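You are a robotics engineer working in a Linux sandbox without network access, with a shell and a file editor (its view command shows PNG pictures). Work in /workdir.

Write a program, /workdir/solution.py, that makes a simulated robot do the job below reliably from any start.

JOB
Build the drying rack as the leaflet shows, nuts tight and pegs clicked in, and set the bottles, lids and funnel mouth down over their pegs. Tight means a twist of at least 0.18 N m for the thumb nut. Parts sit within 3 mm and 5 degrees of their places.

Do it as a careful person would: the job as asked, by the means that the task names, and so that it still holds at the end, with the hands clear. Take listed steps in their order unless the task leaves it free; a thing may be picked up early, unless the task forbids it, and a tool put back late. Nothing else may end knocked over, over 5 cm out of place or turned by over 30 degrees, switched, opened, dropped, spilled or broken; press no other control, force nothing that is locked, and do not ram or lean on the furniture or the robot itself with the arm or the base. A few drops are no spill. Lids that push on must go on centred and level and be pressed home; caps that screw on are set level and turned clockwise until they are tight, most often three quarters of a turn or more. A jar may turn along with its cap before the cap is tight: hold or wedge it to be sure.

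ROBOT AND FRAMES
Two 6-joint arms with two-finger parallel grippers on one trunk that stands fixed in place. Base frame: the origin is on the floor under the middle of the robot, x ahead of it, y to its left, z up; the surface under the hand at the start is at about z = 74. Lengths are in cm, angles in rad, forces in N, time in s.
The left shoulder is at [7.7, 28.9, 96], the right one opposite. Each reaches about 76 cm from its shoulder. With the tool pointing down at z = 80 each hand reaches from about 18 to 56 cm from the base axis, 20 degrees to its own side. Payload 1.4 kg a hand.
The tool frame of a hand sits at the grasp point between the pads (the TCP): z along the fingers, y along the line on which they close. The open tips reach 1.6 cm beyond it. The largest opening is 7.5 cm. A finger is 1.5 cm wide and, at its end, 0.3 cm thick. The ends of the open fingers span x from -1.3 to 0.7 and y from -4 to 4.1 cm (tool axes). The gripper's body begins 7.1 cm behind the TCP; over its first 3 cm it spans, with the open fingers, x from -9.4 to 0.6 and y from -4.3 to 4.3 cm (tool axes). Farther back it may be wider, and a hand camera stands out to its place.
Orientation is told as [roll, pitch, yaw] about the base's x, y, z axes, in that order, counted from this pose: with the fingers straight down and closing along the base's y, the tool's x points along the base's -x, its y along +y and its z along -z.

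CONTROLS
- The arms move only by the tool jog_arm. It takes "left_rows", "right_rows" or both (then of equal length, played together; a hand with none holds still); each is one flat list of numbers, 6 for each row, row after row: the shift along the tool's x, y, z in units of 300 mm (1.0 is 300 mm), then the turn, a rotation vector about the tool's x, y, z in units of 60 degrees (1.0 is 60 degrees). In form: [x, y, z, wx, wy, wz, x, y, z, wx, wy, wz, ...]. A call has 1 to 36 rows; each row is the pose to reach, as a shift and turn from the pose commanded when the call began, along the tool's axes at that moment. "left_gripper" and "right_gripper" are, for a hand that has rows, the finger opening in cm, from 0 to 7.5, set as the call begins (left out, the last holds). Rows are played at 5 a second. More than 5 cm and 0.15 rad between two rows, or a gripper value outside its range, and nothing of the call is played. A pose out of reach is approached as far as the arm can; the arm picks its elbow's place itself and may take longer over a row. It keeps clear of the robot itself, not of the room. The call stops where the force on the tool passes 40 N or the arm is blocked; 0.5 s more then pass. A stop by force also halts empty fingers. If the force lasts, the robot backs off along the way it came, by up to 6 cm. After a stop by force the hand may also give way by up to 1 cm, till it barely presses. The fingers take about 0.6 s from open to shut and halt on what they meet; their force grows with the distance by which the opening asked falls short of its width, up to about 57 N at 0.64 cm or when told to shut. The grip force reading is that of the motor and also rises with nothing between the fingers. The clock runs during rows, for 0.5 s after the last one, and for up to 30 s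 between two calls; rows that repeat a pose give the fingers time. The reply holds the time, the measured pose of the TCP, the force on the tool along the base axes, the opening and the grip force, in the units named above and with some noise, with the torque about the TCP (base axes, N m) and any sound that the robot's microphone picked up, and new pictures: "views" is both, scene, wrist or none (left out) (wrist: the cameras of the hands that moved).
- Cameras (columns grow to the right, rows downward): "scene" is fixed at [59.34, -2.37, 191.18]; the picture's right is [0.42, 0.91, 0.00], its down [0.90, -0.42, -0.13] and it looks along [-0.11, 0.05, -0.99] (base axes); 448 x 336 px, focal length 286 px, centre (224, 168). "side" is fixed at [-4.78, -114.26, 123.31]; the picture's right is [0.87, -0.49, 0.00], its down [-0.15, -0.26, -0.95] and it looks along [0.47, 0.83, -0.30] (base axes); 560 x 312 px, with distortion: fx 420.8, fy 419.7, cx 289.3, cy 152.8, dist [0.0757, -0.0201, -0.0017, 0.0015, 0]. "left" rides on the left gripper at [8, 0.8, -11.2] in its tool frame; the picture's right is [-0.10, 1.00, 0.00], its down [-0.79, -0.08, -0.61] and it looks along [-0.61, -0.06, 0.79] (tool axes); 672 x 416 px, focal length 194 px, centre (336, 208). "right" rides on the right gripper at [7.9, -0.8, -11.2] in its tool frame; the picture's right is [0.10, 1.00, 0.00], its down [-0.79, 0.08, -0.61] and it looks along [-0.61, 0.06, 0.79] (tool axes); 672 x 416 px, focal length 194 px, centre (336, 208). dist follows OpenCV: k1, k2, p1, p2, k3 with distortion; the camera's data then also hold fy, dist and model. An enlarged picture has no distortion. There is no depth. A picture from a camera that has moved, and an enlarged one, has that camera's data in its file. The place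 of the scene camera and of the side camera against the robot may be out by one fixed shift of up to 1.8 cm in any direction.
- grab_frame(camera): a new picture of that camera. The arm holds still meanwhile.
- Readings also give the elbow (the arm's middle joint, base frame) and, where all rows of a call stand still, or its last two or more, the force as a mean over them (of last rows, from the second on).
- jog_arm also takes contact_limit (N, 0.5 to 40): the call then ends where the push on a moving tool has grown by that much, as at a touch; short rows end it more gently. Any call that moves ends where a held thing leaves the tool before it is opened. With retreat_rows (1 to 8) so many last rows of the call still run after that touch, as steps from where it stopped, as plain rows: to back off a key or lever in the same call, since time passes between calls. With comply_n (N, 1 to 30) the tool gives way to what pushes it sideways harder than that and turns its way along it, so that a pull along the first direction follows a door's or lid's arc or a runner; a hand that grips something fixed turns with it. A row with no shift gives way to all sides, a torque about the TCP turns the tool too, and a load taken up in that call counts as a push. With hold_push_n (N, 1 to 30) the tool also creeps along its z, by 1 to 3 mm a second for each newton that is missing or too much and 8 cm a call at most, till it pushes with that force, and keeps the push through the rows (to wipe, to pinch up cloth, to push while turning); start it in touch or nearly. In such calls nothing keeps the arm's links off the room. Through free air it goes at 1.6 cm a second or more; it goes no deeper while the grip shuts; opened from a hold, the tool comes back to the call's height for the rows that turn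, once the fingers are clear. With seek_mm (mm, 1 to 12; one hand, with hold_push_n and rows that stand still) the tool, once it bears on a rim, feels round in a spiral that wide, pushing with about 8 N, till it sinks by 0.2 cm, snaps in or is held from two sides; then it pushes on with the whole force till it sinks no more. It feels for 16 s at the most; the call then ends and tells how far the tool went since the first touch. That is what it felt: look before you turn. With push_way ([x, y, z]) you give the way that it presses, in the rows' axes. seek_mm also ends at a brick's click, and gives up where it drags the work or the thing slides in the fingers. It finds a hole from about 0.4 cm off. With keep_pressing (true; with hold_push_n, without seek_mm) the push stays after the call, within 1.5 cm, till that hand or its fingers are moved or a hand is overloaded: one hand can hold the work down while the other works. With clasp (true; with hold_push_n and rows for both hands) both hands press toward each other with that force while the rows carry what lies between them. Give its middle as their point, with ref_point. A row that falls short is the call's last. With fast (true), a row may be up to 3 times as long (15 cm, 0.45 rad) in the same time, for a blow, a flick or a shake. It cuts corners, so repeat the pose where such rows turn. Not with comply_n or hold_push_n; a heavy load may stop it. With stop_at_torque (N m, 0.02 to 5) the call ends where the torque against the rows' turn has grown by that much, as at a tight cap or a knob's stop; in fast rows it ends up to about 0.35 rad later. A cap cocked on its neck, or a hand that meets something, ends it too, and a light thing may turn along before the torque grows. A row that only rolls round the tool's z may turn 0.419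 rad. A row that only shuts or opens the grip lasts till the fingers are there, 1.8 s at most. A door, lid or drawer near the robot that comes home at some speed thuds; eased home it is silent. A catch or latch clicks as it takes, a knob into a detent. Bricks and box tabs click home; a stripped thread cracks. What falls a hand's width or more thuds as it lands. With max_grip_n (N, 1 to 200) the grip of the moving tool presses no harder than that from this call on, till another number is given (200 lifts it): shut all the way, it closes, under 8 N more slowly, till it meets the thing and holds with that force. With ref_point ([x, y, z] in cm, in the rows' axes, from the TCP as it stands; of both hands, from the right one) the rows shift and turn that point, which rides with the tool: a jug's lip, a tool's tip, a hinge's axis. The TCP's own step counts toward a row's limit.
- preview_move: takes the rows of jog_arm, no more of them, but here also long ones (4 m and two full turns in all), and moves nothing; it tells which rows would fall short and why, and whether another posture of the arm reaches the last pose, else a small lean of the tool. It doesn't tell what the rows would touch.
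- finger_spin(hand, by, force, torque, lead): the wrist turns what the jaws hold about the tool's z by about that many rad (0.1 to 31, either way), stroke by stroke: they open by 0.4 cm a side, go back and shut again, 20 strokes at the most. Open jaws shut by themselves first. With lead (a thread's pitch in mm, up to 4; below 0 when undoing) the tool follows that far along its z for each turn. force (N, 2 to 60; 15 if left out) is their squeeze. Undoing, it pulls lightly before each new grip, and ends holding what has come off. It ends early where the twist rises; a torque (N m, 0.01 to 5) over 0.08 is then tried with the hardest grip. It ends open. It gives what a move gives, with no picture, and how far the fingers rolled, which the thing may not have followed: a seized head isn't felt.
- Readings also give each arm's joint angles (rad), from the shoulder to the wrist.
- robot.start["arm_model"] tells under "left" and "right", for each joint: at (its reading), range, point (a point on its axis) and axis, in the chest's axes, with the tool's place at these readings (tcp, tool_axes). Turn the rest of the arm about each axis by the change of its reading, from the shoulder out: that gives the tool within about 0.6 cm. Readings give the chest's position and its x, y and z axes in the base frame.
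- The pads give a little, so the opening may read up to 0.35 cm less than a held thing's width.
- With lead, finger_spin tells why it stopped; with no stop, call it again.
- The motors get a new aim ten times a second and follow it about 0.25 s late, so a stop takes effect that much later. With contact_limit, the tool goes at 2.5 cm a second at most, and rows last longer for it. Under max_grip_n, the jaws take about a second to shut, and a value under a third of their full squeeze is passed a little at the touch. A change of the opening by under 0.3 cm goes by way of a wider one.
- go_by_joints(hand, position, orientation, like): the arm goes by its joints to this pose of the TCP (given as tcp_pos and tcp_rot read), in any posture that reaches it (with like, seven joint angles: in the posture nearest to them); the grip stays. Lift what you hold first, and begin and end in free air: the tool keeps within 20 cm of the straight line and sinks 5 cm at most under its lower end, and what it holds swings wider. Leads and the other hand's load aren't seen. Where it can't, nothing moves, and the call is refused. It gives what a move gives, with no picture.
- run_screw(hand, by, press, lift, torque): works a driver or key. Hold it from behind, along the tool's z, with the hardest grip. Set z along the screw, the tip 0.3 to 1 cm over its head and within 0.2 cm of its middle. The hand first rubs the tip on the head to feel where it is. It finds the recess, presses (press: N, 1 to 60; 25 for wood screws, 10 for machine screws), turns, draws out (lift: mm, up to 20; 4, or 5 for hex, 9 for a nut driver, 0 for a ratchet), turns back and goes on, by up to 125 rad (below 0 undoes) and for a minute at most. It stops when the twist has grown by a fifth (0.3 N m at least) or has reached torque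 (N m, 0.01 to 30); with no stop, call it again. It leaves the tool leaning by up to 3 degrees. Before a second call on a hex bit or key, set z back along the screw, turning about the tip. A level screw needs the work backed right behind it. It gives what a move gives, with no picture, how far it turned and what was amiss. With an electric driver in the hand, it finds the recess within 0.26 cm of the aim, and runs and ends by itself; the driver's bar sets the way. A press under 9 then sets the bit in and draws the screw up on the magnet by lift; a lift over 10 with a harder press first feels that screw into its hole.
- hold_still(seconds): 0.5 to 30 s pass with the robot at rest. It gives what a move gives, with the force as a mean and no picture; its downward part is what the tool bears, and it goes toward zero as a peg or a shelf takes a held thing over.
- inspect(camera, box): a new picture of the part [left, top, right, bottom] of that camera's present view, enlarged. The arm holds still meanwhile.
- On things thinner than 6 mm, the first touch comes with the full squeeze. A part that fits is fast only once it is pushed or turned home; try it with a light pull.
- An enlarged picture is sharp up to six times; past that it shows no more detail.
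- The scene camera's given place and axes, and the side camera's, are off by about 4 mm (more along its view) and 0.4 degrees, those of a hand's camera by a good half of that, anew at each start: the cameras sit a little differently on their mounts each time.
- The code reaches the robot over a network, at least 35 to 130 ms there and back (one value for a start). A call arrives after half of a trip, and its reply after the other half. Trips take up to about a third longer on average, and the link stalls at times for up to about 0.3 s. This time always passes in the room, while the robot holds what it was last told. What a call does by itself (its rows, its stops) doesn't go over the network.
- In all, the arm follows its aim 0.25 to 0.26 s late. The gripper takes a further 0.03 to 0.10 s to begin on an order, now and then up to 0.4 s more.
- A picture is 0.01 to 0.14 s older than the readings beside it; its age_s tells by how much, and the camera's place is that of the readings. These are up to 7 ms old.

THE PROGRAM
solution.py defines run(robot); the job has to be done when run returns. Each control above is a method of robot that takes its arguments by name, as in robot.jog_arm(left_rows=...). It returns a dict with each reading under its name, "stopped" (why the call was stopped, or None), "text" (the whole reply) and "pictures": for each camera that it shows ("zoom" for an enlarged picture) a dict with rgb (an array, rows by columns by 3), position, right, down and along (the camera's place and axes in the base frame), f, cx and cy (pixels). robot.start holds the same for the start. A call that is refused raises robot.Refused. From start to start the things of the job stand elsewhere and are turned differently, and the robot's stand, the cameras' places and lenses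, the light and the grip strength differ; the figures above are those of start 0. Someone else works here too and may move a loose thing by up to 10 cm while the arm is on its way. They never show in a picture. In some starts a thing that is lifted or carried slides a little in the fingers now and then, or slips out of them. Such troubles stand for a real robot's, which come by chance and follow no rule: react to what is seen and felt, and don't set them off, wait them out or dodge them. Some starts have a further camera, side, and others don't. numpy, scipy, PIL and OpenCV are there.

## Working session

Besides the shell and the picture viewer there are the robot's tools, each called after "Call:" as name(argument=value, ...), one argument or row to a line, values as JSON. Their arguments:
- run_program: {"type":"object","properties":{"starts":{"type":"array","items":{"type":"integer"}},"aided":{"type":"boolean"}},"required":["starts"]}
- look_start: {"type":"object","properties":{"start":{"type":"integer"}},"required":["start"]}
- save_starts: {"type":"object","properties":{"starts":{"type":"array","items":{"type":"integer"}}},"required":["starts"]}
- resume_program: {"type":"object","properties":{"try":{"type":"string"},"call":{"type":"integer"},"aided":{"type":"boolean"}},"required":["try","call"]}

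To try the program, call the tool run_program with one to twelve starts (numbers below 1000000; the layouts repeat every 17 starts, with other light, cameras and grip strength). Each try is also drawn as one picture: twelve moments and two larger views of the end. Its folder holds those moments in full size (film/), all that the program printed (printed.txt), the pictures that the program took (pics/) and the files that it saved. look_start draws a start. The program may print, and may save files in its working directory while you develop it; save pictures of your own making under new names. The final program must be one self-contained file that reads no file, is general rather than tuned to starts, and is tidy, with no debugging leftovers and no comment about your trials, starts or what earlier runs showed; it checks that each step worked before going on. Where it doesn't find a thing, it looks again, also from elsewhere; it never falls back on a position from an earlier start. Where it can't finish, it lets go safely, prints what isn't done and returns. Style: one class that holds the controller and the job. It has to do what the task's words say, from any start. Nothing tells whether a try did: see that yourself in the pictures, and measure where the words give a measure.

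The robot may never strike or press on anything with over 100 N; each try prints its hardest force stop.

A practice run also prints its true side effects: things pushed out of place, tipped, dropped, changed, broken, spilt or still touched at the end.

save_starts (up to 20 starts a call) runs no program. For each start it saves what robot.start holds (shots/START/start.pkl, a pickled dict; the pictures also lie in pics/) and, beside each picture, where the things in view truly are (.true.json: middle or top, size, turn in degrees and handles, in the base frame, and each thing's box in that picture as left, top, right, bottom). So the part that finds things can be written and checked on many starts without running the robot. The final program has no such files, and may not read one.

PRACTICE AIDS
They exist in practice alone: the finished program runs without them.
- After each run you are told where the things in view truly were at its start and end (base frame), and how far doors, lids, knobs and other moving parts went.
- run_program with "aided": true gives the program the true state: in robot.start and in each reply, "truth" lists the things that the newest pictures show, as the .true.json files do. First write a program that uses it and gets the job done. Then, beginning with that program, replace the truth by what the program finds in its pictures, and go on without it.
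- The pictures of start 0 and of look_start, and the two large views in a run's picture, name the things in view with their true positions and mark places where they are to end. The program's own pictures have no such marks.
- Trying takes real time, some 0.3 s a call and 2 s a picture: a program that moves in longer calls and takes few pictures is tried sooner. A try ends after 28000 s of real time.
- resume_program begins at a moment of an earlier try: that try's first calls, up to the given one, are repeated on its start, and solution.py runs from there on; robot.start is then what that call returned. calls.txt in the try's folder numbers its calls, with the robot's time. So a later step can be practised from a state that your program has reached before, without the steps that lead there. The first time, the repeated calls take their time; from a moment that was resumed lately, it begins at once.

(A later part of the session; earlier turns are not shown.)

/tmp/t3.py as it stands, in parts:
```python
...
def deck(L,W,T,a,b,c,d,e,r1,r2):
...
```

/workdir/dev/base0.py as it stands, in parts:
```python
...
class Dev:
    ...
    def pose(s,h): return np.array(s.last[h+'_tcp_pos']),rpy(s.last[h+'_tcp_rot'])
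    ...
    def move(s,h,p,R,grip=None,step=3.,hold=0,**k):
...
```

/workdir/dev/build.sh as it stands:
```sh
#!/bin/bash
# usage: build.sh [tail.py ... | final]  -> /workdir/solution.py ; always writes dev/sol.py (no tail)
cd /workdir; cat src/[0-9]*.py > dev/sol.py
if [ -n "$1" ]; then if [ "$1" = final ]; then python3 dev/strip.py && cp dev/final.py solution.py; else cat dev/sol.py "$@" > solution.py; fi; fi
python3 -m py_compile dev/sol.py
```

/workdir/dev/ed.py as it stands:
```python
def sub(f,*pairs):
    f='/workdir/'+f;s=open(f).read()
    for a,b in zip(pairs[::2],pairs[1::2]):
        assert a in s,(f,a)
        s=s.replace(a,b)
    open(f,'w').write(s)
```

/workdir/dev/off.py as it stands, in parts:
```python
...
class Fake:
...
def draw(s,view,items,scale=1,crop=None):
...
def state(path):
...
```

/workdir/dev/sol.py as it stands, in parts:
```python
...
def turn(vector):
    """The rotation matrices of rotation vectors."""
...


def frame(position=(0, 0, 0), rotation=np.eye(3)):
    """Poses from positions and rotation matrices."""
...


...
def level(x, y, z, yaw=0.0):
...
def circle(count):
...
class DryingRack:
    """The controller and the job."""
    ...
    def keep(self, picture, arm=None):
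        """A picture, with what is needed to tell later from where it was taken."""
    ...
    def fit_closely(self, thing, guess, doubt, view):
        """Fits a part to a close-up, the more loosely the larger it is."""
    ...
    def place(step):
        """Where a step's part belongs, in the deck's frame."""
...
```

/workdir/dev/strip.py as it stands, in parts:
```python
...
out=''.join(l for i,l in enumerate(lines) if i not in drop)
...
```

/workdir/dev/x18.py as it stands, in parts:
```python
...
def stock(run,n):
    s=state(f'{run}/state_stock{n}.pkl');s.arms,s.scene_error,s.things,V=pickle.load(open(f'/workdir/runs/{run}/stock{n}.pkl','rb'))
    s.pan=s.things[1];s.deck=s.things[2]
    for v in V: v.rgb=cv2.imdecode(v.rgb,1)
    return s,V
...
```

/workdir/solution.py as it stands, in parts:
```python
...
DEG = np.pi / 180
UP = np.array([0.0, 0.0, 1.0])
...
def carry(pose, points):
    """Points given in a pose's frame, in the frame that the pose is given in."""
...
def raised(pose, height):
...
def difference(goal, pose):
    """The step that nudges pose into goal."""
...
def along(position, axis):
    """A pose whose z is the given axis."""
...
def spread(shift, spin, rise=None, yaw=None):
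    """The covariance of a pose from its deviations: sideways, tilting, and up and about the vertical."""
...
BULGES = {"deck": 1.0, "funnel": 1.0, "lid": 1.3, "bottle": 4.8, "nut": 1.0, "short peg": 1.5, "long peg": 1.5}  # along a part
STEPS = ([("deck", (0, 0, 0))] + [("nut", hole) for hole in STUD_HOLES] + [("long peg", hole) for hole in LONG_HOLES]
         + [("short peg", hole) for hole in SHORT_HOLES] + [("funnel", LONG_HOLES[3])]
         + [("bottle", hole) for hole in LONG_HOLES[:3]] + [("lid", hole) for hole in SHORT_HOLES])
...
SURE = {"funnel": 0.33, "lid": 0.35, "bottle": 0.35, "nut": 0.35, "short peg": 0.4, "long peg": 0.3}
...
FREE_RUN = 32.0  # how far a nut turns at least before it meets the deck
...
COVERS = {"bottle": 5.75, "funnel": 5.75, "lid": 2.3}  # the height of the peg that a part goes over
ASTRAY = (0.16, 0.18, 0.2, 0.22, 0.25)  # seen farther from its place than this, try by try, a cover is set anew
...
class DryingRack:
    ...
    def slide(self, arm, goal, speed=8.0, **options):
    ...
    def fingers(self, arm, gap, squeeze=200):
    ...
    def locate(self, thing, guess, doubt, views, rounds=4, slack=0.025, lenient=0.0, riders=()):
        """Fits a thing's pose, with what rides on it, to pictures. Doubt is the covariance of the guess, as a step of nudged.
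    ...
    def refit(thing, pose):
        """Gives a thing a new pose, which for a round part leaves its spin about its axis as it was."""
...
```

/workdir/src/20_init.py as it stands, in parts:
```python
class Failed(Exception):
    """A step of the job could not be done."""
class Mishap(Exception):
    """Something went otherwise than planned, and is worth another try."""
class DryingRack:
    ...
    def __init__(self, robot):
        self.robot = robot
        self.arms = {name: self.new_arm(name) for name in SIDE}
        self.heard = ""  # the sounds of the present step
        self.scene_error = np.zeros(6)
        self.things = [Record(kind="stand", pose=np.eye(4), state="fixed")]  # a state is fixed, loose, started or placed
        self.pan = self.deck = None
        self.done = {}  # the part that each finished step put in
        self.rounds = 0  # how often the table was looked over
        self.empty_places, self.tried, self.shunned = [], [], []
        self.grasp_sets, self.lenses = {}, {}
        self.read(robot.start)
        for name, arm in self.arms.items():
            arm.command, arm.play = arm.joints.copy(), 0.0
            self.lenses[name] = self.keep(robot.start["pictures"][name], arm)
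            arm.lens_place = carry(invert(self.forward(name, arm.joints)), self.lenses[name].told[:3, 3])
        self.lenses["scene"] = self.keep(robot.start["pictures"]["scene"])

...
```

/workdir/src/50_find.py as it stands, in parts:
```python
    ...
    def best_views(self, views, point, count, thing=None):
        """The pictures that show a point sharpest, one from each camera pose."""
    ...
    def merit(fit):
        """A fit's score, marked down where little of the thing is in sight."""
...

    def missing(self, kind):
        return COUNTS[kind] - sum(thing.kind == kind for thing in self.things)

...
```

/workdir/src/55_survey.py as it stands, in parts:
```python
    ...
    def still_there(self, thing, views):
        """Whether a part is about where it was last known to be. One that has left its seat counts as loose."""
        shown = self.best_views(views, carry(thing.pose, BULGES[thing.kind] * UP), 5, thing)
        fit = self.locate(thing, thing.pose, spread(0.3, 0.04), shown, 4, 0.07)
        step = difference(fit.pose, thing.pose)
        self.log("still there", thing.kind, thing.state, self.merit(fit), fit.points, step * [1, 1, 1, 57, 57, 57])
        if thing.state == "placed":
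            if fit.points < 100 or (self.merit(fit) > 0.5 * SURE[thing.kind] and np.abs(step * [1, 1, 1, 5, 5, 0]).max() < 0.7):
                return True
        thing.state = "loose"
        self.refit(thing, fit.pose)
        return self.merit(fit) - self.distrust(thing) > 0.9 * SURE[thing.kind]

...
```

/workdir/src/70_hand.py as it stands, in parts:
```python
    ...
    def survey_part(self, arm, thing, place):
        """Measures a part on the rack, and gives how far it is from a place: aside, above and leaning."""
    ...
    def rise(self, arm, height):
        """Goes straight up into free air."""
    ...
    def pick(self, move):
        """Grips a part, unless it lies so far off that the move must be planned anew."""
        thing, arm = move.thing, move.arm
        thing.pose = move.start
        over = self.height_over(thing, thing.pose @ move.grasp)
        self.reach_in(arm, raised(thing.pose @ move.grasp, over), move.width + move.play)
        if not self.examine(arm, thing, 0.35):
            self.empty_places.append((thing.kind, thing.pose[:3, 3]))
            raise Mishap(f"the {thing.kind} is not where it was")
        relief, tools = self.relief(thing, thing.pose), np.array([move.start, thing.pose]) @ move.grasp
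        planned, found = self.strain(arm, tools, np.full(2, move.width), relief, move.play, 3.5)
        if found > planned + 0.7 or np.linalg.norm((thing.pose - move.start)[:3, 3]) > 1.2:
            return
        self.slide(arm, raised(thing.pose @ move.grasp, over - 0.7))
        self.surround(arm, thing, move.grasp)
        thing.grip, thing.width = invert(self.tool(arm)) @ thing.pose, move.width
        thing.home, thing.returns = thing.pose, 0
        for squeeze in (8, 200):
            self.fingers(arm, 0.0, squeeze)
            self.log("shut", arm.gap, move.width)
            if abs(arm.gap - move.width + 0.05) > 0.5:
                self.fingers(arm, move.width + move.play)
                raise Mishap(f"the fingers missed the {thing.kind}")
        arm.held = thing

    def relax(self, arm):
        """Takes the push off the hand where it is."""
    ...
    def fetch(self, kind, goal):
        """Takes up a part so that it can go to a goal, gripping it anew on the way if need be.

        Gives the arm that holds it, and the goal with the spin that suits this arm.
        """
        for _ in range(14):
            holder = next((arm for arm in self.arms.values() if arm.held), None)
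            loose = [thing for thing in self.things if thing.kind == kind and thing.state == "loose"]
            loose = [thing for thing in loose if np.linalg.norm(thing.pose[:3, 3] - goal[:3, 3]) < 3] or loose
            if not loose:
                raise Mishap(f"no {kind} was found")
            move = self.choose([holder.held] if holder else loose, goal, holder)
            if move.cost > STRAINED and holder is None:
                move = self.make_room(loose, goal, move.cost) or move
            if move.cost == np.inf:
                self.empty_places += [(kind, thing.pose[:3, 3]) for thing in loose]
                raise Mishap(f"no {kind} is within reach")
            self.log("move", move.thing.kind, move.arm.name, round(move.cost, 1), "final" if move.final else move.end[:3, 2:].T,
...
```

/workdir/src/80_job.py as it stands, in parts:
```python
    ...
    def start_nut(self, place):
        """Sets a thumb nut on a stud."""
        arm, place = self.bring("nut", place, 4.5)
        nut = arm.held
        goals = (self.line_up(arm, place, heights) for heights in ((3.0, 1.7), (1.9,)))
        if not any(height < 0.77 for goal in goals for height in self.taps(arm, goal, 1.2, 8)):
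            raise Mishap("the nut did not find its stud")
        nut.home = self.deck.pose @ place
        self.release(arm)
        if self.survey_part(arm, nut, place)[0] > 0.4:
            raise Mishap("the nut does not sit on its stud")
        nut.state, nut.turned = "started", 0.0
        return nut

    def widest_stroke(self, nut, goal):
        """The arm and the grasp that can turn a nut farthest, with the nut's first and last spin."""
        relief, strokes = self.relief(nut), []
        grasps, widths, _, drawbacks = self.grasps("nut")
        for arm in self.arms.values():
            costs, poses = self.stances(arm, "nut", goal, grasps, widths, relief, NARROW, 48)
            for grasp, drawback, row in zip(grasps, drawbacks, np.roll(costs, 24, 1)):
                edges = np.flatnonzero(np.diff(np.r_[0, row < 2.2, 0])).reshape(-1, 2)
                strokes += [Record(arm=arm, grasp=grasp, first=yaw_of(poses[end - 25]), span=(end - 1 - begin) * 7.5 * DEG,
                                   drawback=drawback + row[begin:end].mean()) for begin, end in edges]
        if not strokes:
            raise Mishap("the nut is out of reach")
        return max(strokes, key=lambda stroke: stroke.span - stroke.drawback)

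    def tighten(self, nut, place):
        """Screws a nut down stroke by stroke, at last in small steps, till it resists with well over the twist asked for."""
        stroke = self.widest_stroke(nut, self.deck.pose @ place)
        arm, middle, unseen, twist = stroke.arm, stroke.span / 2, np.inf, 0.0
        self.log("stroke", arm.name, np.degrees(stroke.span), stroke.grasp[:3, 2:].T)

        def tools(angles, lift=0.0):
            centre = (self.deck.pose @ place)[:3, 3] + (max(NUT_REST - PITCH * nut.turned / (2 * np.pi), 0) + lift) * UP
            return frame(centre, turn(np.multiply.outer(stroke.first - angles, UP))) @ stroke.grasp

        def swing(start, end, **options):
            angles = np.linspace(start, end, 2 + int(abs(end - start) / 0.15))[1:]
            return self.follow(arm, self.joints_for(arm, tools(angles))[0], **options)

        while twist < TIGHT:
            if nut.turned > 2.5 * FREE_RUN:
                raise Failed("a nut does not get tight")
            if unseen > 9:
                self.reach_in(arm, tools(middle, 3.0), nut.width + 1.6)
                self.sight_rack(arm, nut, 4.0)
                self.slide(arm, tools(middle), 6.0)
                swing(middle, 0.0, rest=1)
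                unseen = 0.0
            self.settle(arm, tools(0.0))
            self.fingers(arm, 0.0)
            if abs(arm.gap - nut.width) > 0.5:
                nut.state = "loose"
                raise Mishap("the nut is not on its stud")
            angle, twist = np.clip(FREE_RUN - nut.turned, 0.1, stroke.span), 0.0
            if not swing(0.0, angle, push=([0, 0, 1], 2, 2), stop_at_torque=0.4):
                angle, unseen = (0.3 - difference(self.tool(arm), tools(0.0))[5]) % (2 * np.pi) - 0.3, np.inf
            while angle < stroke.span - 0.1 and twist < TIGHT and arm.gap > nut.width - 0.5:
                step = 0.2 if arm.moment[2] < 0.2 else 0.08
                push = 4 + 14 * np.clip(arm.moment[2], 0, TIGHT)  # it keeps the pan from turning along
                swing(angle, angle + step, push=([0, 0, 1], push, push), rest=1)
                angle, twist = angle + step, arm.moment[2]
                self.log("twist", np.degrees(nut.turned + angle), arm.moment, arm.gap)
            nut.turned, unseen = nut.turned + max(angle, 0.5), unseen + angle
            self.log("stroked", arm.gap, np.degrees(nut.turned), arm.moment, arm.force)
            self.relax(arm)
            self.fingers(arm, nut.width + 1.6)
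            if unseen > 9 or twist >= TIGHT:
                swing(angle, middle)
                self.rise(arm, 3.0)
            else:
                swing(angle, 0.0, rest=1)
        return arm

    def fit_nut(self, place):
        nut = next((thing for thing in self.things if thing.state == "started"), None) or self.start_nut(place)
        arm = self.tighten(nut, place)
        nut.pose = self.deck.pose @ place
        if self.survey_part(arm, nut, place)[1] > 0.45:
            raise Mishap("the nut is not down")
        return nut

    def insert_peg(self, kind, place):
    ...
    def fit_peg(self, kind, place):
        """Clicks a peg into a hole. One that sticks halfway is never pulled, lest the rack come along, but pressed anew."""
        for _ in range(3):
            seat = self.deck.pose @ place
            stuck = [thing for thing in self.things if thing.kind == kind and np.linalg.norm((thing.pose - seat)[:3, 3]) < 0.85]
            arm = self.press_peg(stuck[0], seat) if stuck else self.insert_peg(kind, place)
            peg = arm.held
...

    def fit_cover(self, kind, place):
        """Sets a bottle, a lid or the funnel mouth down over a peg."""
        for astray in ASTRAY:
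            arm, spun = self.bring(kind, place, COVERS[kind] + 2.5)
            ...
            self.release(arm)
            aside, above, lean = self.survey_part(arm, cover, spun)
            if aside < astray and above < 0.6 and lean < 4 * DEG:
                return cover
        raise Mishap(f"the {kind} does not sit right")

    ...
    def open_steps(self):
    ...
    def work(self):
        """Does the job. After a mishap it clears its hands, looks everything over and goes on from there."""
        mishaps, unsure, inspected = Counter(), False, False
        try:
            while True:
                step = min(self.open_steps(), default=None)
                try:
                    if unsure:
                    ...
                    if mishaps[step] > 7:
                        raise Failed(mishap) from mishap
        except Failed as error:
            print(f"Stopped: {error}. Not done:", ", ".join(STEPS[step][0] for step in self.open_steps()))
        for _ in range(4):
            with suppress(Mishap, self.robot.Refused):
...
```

```bash
cd /workdir; cp -r src dev/src_052; cp solution.py dev/solution_052.py; cat > dev/e60.py <<'EOF'
import sys; sys.path.insert(0,'dev')
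from ed import sub
sub('src/20_init.py','''        self.rounds = 0  #''','''        self.turned = 0.0  # how far the nut in work has been screwed on
        self.rounds = 0  #''')
sub('src/50_find.py','''    def missing(self, kind):''','''    def parts_at(self, kind, pose, radius):
        return [thing for thing in self.things if thing.kind == kind and np.linalg.norm((thing.pose - pose)[:3, 3]) < radius]

    def missing(self, kind):''')
sub('src/55_survey.py','''        if thing.state == "placed":
            if fit.points''','''        if thing.state != "loose":
            if fit.points''')
sub('src/70_hand.py','''        self.slide(arm, raised(thing.pose @ move.grasp, over - 0.7))
''','''        thing.astray = np.inf  # how it sat on the rack is no longer known
        self.slide(arm, raised(thing.pose @ move.grasp, over - 0.7))
''')
sub('src/70_hand.py','''        arm.held = thing

''','''        arm.held, thing.state = thing, "loose"

''')
sub('src/70_hand.py','''            loose = [thing for thing in loose if np.linalg.norm(thing.pose[:3, 3] - goal[:3, 3]) < 3] or loose
''','''            loose = [thing for thing in self.parts_at(kind, goal, 3.0) if thing.state != "placed"] or loose
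''')
F='src/80_job.py'
sub(F,'''        nut.state, nut.turned = "started", 0.0
''','''        self.turned = 0.0
''')
sub(F,'''            for grasp, drawback, row in zip(grasps, drawbacks, np.roll(costs, 24, 1)):''','''            for grasp, width, drawback, row in zip(grasps, widths, drawbacks, np.roll(costs, 24, 1)):''')
sub(F,'''                                   drawback=drawback + row[begin:end].mean()) for''','''                                   width=width, drawback=drawback + row[begin:end].mean()) for''')
sub(F,'''        arm, middle, unseen, twist = stroke.arm, stroke.span / 2, np.inf, 0.0
''','''        arm, middle, unseen, twist, misses = stroke.arm, stroke.span / 2, np.inf, 0.0, 0
''')
sub(F,'''PITCH * nut.turned /''','''PITCH * self.turned /''')
sub(F,'''            if nut.turned > 2.5''','''            if self.turned > 2.5''')
sub(F,'''tools(middle, 3.0), nut.width + 1.6)''','''tools(middle, 3.0), stroke.width + 1.6)''')
sub(F,'''            if abs(arm.gap - nut.width) > 0.5:
                nut.state = "loose"
                raise Mishap("the nut is not on its stud")
            angle, twist = np.clip(FREE_RUN - nut.turned, 0.1, stroke.span), 0.0
''','''            if abs(arm.gap - stroke.width) > 0.5:
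                self.log("missed", arm.gap)
                self.fingers(arm, stroke.width + 1.6)
                self.rise(arm, 3.0)
                unseen, misses = np.inf, misses + 1
                if misses < 3:
                    continue
                nut.state = "loose"
                raise Mishap("the nut is not on its stud")
            angle, twist, misses = np.clip(FREE_RUN - self.turned, 0.1, stroke.span), 0.0, 0
''')
sub(F,'''arm.gap > nut.width - 0.5:''','''arm.gap > stroke.width - 0.5:''')
sub(F,'''np.degrees(nut.turned + angle)''','''np.degrees(self.turned + angle)''')
sub(F,'''            nut.turned, unseen = nut.turned + max''','''            self.turned, unseen = self.turned + max''')
sub(F,'''np.degrees(nut.turned), arm''','''np.degrees(self.turned), arm''')
sub(F,'''            self.fingers(arm, nut.width + 1.6)''','''            self.fingers(arm, stroke.width + 1.6)''')
sub(F,'''        nut = next((thing for thing in self.things if thing.state == "started"), None) or self.start_nut(place)
        arm = self.tighten(nut, place)
''','''        """Screws a nut on a stud. One that has been turned there is never pulled, lest the rack come along."""
        begun = [nut for nut in self.parts_at("nut", self.deck.pose @ place, 1.6) if nut.state == "started" or self.turned]
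        nut = begun[0] if begun else self.start_nut(place)
        nut.state = "started"
        arm = self.tighten(nut, place)
''')
sub(F,'''            raise Mishap("the nut is not down")
''','''            raise Mishap("the nut is not down")
        self.turned = 0.0
''')
sub(F,'''            stuck = [thing for thing in self.things if thing.kind == kind and np.linalg.norm((thing.pose - seat)[:3, 3]) < 0.85]
''','''            stuck = self.parts_at(kind, seat, 0.85)
''')
sub(F,'''        """Sets a bottle, a lid or the funnel mouth down over a peg."""
''','''        """Sets a bottle, a lid or the funnel mouth down over a peg, and anew while it is seen to sit astray."""
        for cover in self.parts_at(kind, self.deck.pose @ place, 1.0):
            if cover.state == "started" and cover.astray < ASTRAY[-1]:  # it could not be taken up again, but sits well enough
                return cover
''')
sub(F,'''            aside, above, lean = self.survey_part(arm, cover, spun)
            if aside < astray and above < 0.6 and lean < 4 * DEG:
                return cover
''','''            cover.state = "started"
            aside, above, lean = self.survey_part(arm, cover, spun)
            cover.astray = aside if above < 0.6 and lean < 4 * DEG else np.inf
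            if cover.astray < astray:
                return cover
''')
sub(F,'''        mishaps, unsure, inspected = Counter(), False, False
''','''        mishaps, unsure, inspected, left_out = Counter(), False, False, None
''')
sub(F,'''                step = min(self.open_steps(), default=None)
''','''                step = min(set(self.open_steps()) - {left_out}, default=None)
''')
sub(F,'''                        raise Failed(mishap) from mishap
        except Failed as error:
            print(f"Stopped: {error}. Not done:", ", ".join(STEPS[step][0] for step in self.open_steps()))
''','''                        if left_out or step is None or STEPS[step][0] not in COVERS:
                            raise Failed(mishap) from mishap
                        left_out = step  # no later step rests on a cover
        except Failed as error:
            print(f"Stopped: {error}.")
        if self.open_steps():
            print("Not done:", ", ".join(STEPS[step][0] for step in self.open_steps()))
''')
EOF
python3 dev/e60.py && dev/build.sh && grep -n "nut\.turned\|nut\.width" src/*; diff -r dev/src_052 src | grep -c '^>'
cat > dev/x40.py <<'EOF'
from off import *
import glob,truth051,time
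def load(f):
    R=f.split('/')[-2]
    s=state(R+'/state_'+f.split('/')[-1]);s.arms,s.scene_error,s.things,V=pickle.load(open(f,'rb'))
    s.pan=s.things[1];s.deck=next(t for t in s.things if t.kind=='deck')
    for v in V: v.rgb=cv2.imdecode(v.rgb,1)
    return s,V
for st in truth051.T:
    f=sorted(glob.glob(f'/workdir/runs/051_start{st}/stock*.pkl'),key=lambda p:int(p.split('stock')[-1][:-4]))[-1]
    s,V=load(f);out=[]
    for k in ('bottle','funnel','lid','nut'):
      for t in s.things:
        if t.kind==k:
            shown = s.best_views(V, carry(t.pose, BULGES[t.kind] * UP), 5, t)
            fit = s.locate(t, t.pose, spread(0.3, 0.04), shown, 4, 0.07)
            out.append(f'{k[0]}{s.merit(fit):.2f}/{fit.points}/{np.abs(difference(fit.pose,t.pose)*[1,1,1,5,5,0]).max():.1f}')
    print(st,*out,flush=True)
EOF
cd dev; time ./py x40.py
```

```text
49
61 b0.45/392/0.2 b0.45/364/0.1 b0.45/392/0.4 f0.61/427/0.0 l0.57/477/0.0 l0.61/524/0.1 l0.63/550/0.1 n0.40/470/0.2 n0.33/470/0.2
62 b0.48/381/0.1 b0.43/395/0.3 b0.45/386/0.3 f0.59/384/0.2 l0.57/550/0.1 l0.54/550/0.1 l0.58/528/0.1 n0.38/470/0.2 n0.39/470/0.2
63 b0.47/344/0.1 b0.43/354/0.1 b0.51/374/0.2 f0.66/355/0.1 l0.54/519/0.2 l0.57/550/0.1 l0.57/550/0.1 n0.39/462/0.3 n0.35/435/0.2
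64 b0.45/360/0.1 b0.51/332/0.1 b0.56/381/0.1 f0.63/396/0.2 l0.55/519/0.2 l0.59/502/0.1 l0.53/539/0.1 n0.44/459/0.2 n0.31/470/0.1
65 b0.48/308/0.1 b0.42/368/0.1 b0.50/385/0.2 f0.68/394/0.1 l0.53/524/0.1 l0.57/496/0.1 l0.51/485/0.2 n0.39/457/0.1 n0.43/470/0.2
66 b0.41/366/0.2 b0.44/364/0.2 b0.48/388/0.1 f0.60/432/0.1 l0.61/550/0.1 l0.61/550/0.1 l0.58/550/0.1 n0.37/473/0.3 n0.43/470/0.1
67 b0.44/375/0.1 b0.50/356/0.2 b0.41/378/0.4 f0.53/439/0.1 l0.58/501/0.1 l0.47/503/0.1 l0.54/546/0.1 n0.27/442/0.5 n0.28/459/0.3
68 b0.46/345/0.2 b0.38/328/0.1 b0.44/400/0.1 f0.64/451/0.1 l0.61/550/0.0 l0.56/550/0.1 l0.62/535/0.1 n0.37/470/0.0 n0.39/467/0.2
69 b0.41/378/0.5 b0.46/397/0.1 b0.39/325/0.1 f0.60/406/0.1 l0.49/550/0.1 l0.59/506/0.1 l0.60/550/0.1 n0.36/470/0.2 n0.35/470/0.1
70 b0.53/396/0.2 b0.44/353/0.3 b0.48/329/0.1 f0.67/402/0.1 l0.59/550/0.1 l0.60/473/0.1 l0.58/550/0.1 n0.31/442/0.2 n0.31/457/0.2
71 b0.46/329/0.0 b0.51/314/0.1 b0.55/379/0.0 f0.66/282/0.2 l0.55/550/0.0 l0.56/516/0.1 l0.62/517/0.1 n0.38/465/0.1 n0.34/452/0.2
72 b0.47/367/0.2 b0.43/332/0.2 b0.36/331/0.1 f0.57/372/0.2 l0.51/537/0.1 l0.53/550/0.2 l0.55/550/0.2 n0.33/459/0.1 n0.39/462/0.1
real	0m20.680s
user	0m19.393s
sys	0m1.017s
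```

```bash
cd /workdir; cat > dev/x41.py <<'EOF'
from off import *
import glob
def load(f):
    R=f.split('/')[-2]
    s=state(R+'/state_'+f.split('/')[-1]);s.arms,s.scene_error,s.things,V=pickle.load(open(f,'rb'))
    s.pan=s.things[1];s.deck=next(t for t in s.things if t.kind=='deck')
    for v in V: v.rgb=cv2.imdecode(v.rgb,1)
    return s,V
n=0
for f in sorted(glob.glob('/workdir/runs/05[01]_start*/stock*.pkl')+glob.glob('/workdir/runs/04[6-9]_start*/stock*.pkl'),reverse=True):
    try: d=pickle.load(open(f.replace('/stock','/state_stock'),'rb'))
    except Exception: continue
    if not 5<=len(d['done'])<17: continue
    s,V=load(f);out=[]
    for step in range(10,17):
        k=STEPS[step][0];goal=s.deck.pose@s.place(step)
        if s.parts_at(k,goal,3): continue
        t=Record(kind=k,pose=goal,state='started');s.things.append(t)
        shown = s.best_views(V, carry(t.pose, BULGES[t.kind] * UP), 5, t)
        fit = s.locate(t, t.pose, spread(0.3, 0.04), shown, 4, 0.07);s.things.pop()
        out.append(f'{k[0]}{s.merit(fit):.2f}/{fit.points}/{np.abs(difference(fit.pose,t.pose)*[1,1,1,5,5,0]).max():.1f}')
    print(f[14:],len(d['done']),*out,flush=True);n+=1
    if n>15: break
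EOF
cd dev; time ./py x41.py
```

```text
051_start70/stock3.pkl 12 b0.00/308/0.1 b0.02/413/0.2 l0.00/536/0.1 l0.00/550/0.1 l0.02/506/0.3
051_start70/stock2.pkl 9 f0.00/412/0.2 b0.00/342/0.1 b0.00/321/0.0 b0.00/312/0.1 l0.00/498/0.0 l0.00/517/0.1 l0.00/458/0.2
051_start69/stock5.pkl 6 f0.00/405/0.1 b0.00/407/0.1 b0.00/327/0.1 b0.00/324/0.1 l0.00/528/0.0 l0.00/550/0.1 l0.00/493/0.0
051_start69/stock4.pkl 5 f0.00/386/0.0 b0.01/365/0.1 b0.00/393/0.2 b0.00/386/0.0 l0.00/496/0.2 l0.00/550/0.2 l0.00/550/0.1
051_start68/stock5.pkl 9 f0.00/416/0.0 b0.00/397/0.1 b0.00/358/0.1 b0.00/339/0.1 l0.01/497/0.4 l0.00/546/0.2 l0.00/550/0.4
051_start68/stock4.pkl 9 f0.01/457/0.3 b0.01/368/0.2 b0.01/407/0.1 b0.00/397/0.1 l0.01/533/0.3 l0.01/524/0.3 l0.00/488/0.0
051_start68/stock3.pkl 9 f0.02/378/0.3 b0.01/394/0.1 b0.01/376/0.1 b0.01/373/0.1 l0.00/529/0.1 l0.00/550/0.2 l0.01/550/0.3
051_start68/stock2.pkl 9 f0.00/416/0.0 b0.00/404/0.1 b0.00/357/0.1 b0.00/342/0.1 l0.00/497/0.1 l0.00/550/0.0 l0.00/550/0.2
051_start67/stock3.pkl 13 l0.00/550/0.1 l0.00/550/0.1 l0.02/498/0.3
051_start66/stock2.pkl 8 f0.00/437/0.2 b0.00/408/0.2 b0.00/323/0.1 b0.00/361/0.1 l0.00/497/0.0 l0.00/550/0.0 l0.00/506/0.0
051_start62/stock3.pkl 13 b0.00/351/0.1 l0.00/550/0.2 l0.00/550/0.1 l0.01/550/0.1
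051_start62/stock2.pkl 6 f0.00/386/0.0 b0.00/326/0.1 b0.00/395/0.1 b0.00/397/0.1 l0.00/550/0.1 l0.00/529/0.1 l0.00/521/0.1
051_start61/stock3.pkl 16
051_start61/stock2.pkl 7 f0.00/385/0.0 b0.00/408/0.0 b0.00/345/0.1 b0.00/313/0.1 l0.00/484/0.0 l0.00/550/0.0 l0.00/502/0.1
048_start59/stock2.pkl 8 f0.00/411/0.0 b0.00/410/0.2 b0.00/310/0.1 b0.01/324/0.2 l0.00/499/0.2 l0.00/550/0.3 l0.00/516/0.2
048_start53/stock5.pkl 7 f0.01/396/0.3 b0.00/377/0.0 b0.00/359/0.1 b0.01/335/0.2 l0.00/508/0.1 l0.00/453/0.1 l0.00/466/0.1
real	0m21.225s
user	0m19.708s
sys	0m1.347s
```

```bash
cd /workdir; cat > dev/x42.py <<'EOF'
from off import *
import json
from PIL import Image
s=DryingRack(Fake(77))
def view(n):
    j=json.load(open(f'/workdir/runs/052_start77/pics/{n}.json'));j['rgb']=np.array(Image.open(f'/workdir/runs/052_start77/pics/{n}.png').convert('RGB'))
    v=s.keep(j);v.eye=v.told;v.hands=[];v.arm=s.arms['right'];return v
v=view('1638_zoom');print(v.eye,v.focal)
deck=Record(kind='deck',state='placed',pose=level(52.9,7.0,76.8,-90*DEG))
B=[Record(kind='bottle',state='placed',pose=level(x,y,76.8)) for x,y in((55.9,3.7),(56,10.2),(56,16.3))]
s.things=[deck]+B+[Record(kind='funnel',state='placed',pose=level(56.1,-2.4,76.8))];s.deck=deck
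best=None
for a in np.arange(-5,6,2):
  for b in np.arange(-5,6,2):
    v.eye=v.told@frame(rotation=turn([a*DEG,b*DEG,0]))
    f=s.fit_closely(B[0],B[0].pose,spread(.35,.07,.2),v)
    if best is None or s.merit(f)>s.merit(best[0]): best=(f,v.eye,a,b)
f,v.eye,a,b=best;print(a,b,s.merit(f),f.points,difference(f.pose,B[0].pose))
cv2.imwrite('/workdir/dev/m.png',draw(s,v,[(B[0],f.pose)])[...,::-1])
rng=np.random.default_rng(0)
for off in (0,.3,.6,.9,1.3):
  for shift in (.35,.8):
    out=[]
    for k in range(6):
        d=np.r_[circle(6)[k,:2]*off,0]
        g=s.fit_closely(B[0],frame(d)@f.pose,spread(shift,.07,.2),v)
        out.append(f'{s.merit(g):.2f}/{np.linalg.norm(carry(g.pose,4.4*UP)-carry(f.pose,4.4*UP)):.1f}')
    print(off,shift,*out)
EOF
cd dev; ./py x42.py
```

```text
[[-0.8   0.05  0.6  47.56]
 [ 0.59  0.25  0.77 -6.17]
 [-0.11  0.97 -0.23 94.52]
 [ 0.    0.    0.    1.  ]] 530.4
5 -5 0.41638314014130823 77 [ 0.76 -0.99 -0.29 -0.05 -0.02 -0.01]
0 0.35 0.42/0.0 0.42/0.0 0.42/0.0 0.42/0.0 0.42/0.0 0.42/0.0
0 0.8 0.38/0.0 0.38/0.0 0.38/0.0 0.38/0.0 0.38/0.0 0.38/0.0
0.3 0.35 0.38/0.0 0.38/0.0 0.38/0.0 0.42/0.0 0.42/0.0 0.38/0.0
0.3 0.8 0.38/0.0 0.38/0.0 0.38/0.0 0.42/0.0 0.38/0.0 0.38/0.0
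0.6 0.35 0.38/0.1 0.38/0.0 0.42/0.0 0.42/0.0 0.42/0.0 0.42/0.0
0.6 0.8 0.38/0.0 0.42/0.0 0.42/0.0 0.42/0.0 0.42/0.0 0.42/0.0
0.9 0.35 0.38/0.1 0.38/0.1 0.42/0.0 0.42/0.0 0.42/0.0 0.42/0.0
0.9 0.8 0.42/0.0 0.42/0.0 0.42/0.0 0.42/0.0 0.42/0.0 0.42/0.0
1.3 0.35 0.38/0.1 0.38/0.1 0.42/0.0 0.41/0.0 0.42/0.0 0.42/0.0
1.3 0.8 0.42/0.0 0.42/0.0 0.42/0.0 0.42/0.0 0.42/0.0 0.42/0.0
```

View /workdir/dev/m.png

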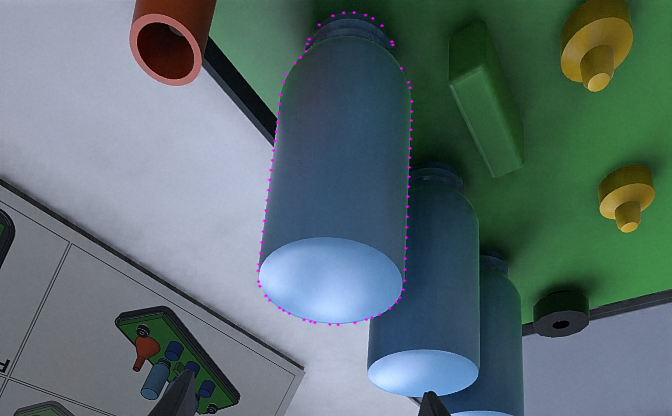

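```bash
cd /workdir; cat > dev/e61.py <<'EOF'
import sys; sys.path.insert(0,'dev')
from ed import sub
sub('src/55_survey.py','''        if thing.state != "loose":
            if fit.points < 100 or (self.merit(fit) > 0.5 * SURE[thing.kind] and np.abs(step * [1, 1, 1, 5, 5, 0]).max() < 0.7):
                return True
        thing.state = "loose"
        self.refit(thing, fit.pose)
''','''        seen = self.merit(fit) > 0.5 * SURE[thing.kind]
        if thing.state == "placed" and (fit.points < 100 or (seen and np.abs(step * [1, 1, 1, 5, 5, 0]).max() < 0.7)):
            return True
        self.refit(thing, fit.pose)
        if thing.state == "started" and seen:  # it is still over its peg
            return True
        thing.state = "loose"
''')
EOF
python3 dev/e61.py; dev/build.sh final; diff dev/solution_052.py solution.py; python3 -m pyflakes solution.py 2>&1 | head; awk 'length>130' solution.py; wc -l solution.py
```

```text
unread fields {'places', 'slopes', 'scores'}
1913 lines; over 130: 0 max 130
299a300
>         self.turned = 0.0  # how far the nut in work has been screwed on
925a927,929
>     def parts_at(self, kind, pose, radius):
>         return [thing for thing in self.things if thing.kind == kind and np.linalg.norm((thing.pose - pose)[:3, 3]) < radius]
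> 
1096,1099c1100,1102
<         if thing.state == "placed":
<             if fit.points < 100 or (self.merit(fit) > 0.5 * SURE[thing.kind] and np.abs(step * [1, 1, 1, 5, 5, 0]).max() < 0.7):
<                 return True
<         thing.state = "loose"
---
>         seen = self.merit(fit) > 0.5 * SURE[thing.kind]
>         if thing.state == "placed" and (fit.points < 100 or (seen and np.abs(step * [1, 1, 1, 5, 5, 0]).max() < 0.7)):
>             return True
1100a1104,1106
>         if thing.state == "started" and seen:  # it is still over its peg
>             return True
>         thing.state = "loose"
1511a1518
>         thing.astray = np.inf  # how it sat on the rack is no longer known
1521c1528
<         arm.held = thing
---
>         arm.held, thing.state = thing, "loose"
1555c1562
<             loose = [thing for thing in loose if np.linalg.norm(thing.pose[:3, 3] - goal[:3, 3]) < 3] or loose
---
>             loose = [thing for thing in self.parts_at(kind, goal, 3.0) if thing.state != "placed"] or loose
1689c1696
<         nut.state, nut.turned = "started", 0.0
---
>         self.turned = 0.0
1698c1705
<             for grasp, drawback, row in zip(grasps, drawbacks, np.roll(costs, 24, 1)):
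---
>             for grasp, width, drawback, row in zip(grasps, widths, drawbacks, np.roll(costs, 24, 1)):
1701c1708
<                                    drawback=drawback + row[begin:end].mean()) for begin, end in edges]
---
>                                    width=width, drawback=drawback + row[begin:end].mean()) for begin, end in edges]
1709c1716
<         arm, middle, unseen, twist = stroke.arm, stroke.span / 2, np.inf, 0.0
---
>         arm, middle, unseen, twist, misses = stroke.arm, stroke.span / 2, np.inf, 0.0, 0
1712c1719
<             centre = (self.deck.pose @ place)[:3, 3] + (max(NUT_REST - PITCH * nut.turned / (2 * np.pi), 0) + lift) * UP
---
>             centre = (self.deck.pose @ place)[:3, 3] + (max(NUT_REST - PITCH * self.turned / (2 * np.pi), 0) + lift) * UP
1720c1727
<             if nut.turned > 2.5 * FREE_RUN:
---
>             if self.turned > 2.5 * FREE_RUN:
1723c1730
<                 self.reach_in(arm, tools(middle, 3.0), nut.width + 1.6)
---
>                 self.reach_in(arm, tools(middle, 3.0), stroke.width + 1.6)
1730c1737,1742
<             if abs(arm.gap - nut.width) > 0.5:
---
>             if abs(arm.gap - stroke.width) > 0.5:
>                 self.fingers(arm, stroke.width + 1.6)
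>                 self.rise(arm, 3.0)
>                 unseen, misses = np.inf, misses + 1
>                 if misses < 3:
>                     continue
1733c1745
<             angle, twist = np.clip(FREE_RUN - nut.turned, 0.1, stroke.span), 0.0
---
>             angle, twist, misses = np.clip(FREE_RUN - self.turned, 0.1, stroke.span), 0.0, 0
1736c1748
<             while angle < stroke.span - 0.1 and twist < TIGHT and arm.gap > nut.width - 0.5:
---
>             while angle < stroke.span - 0.1 and twist < TIGHT and arm.gap > stroke.width - 0.5:
1741c1753
<             nut.turned, unseen = nut.turned + max(angle, 0.5), unseen + angle
---
>             self.turned, unseen = self.turned + max(angle, 0.5), unseen + angle
1743c1755
<             self.fingers(arm, nut.width + 1.6)
---
>             self.fingers(arm, stroke.width + 1.6)
1752c1764,1767
<         nut = next((thing for thing in self.things if thing.state == "started"), None) or self.start_nut(place)
---
>         """Screws a nut on a stud. One that has been turned there is never pulled, lest the rack come along."""
>         begun = [nut for nut in self.parts_at("nut", self.deck.pose @ place, 1.6) if nut.state == "started" or self.turned]
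>         nut = begun[0] if begun else self.start_nut(place)
>         nut.state = "started"
1756a1772
>         self.turned = 0.0
1784c1800
<             stuck = [thing for thing in self.things if thing.kind == kind and np.linalg.norm((thing.pose - seat)[:3, 3]) < 0.85]
---
>             stuck = self.parts_at(kind, seat, 0.85)
1799c1815,1818
<         """Sets a bottle, a lid or the funnel mouth down over a peg."""
---
>         """Sets a bottle, a lid or the funnel mouth down over a peg, and anew while it is seen to sit astray."""
>         for cover in self.parts_at(kind, self.deck.pose @ place, 1.0):
>             if cover.state == "started" and cover.astray < ASTRAY[-1]:  # it could not be taken up again, but sits well enough
>                 return cover
1804a1824
>             cover.state = "started"
1806c1826,1827
<             if aside < astray and above < 0.6 and lean < 4 * DEG:
---
>             cover.astray = aside if above < 0.6 and lean < 4 * DEG else np.inf
>             if cover.astray < astray:
1853c1874
<         mishaps, unsure, inspected = Counter(), False, False
---
>         mishaps, unsure, inspected, left_out = Counter(), False, False, None
1856c1877
<                 step = min(self.open_steps(), default=None)
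---
>                 step = min(set(self.open_steps()) - {left_out}, default=None)
1878c1899,1901
<                         raise Failed(mishap) from mishap
---
>                         if left_out or step is None or STEPS[step][0] not in COVERS:
>                             raise Failed(mishap) from mishap
>                         left_out = step  # no later step rests on a cover
1880c1903,1905
<             print(f"Stopped: {error}. Not done:", ", ".join(STEPS[step][0] for step in self.open_steps()))
---
>             print(f"Stopped: {error}.")
>         if self.open_steps():
>             print("Not done:", ", ".join(STEPS[step][0] for step in self.open_steps()))
python3.13: No module named pyflakes
1913 solution.py
```

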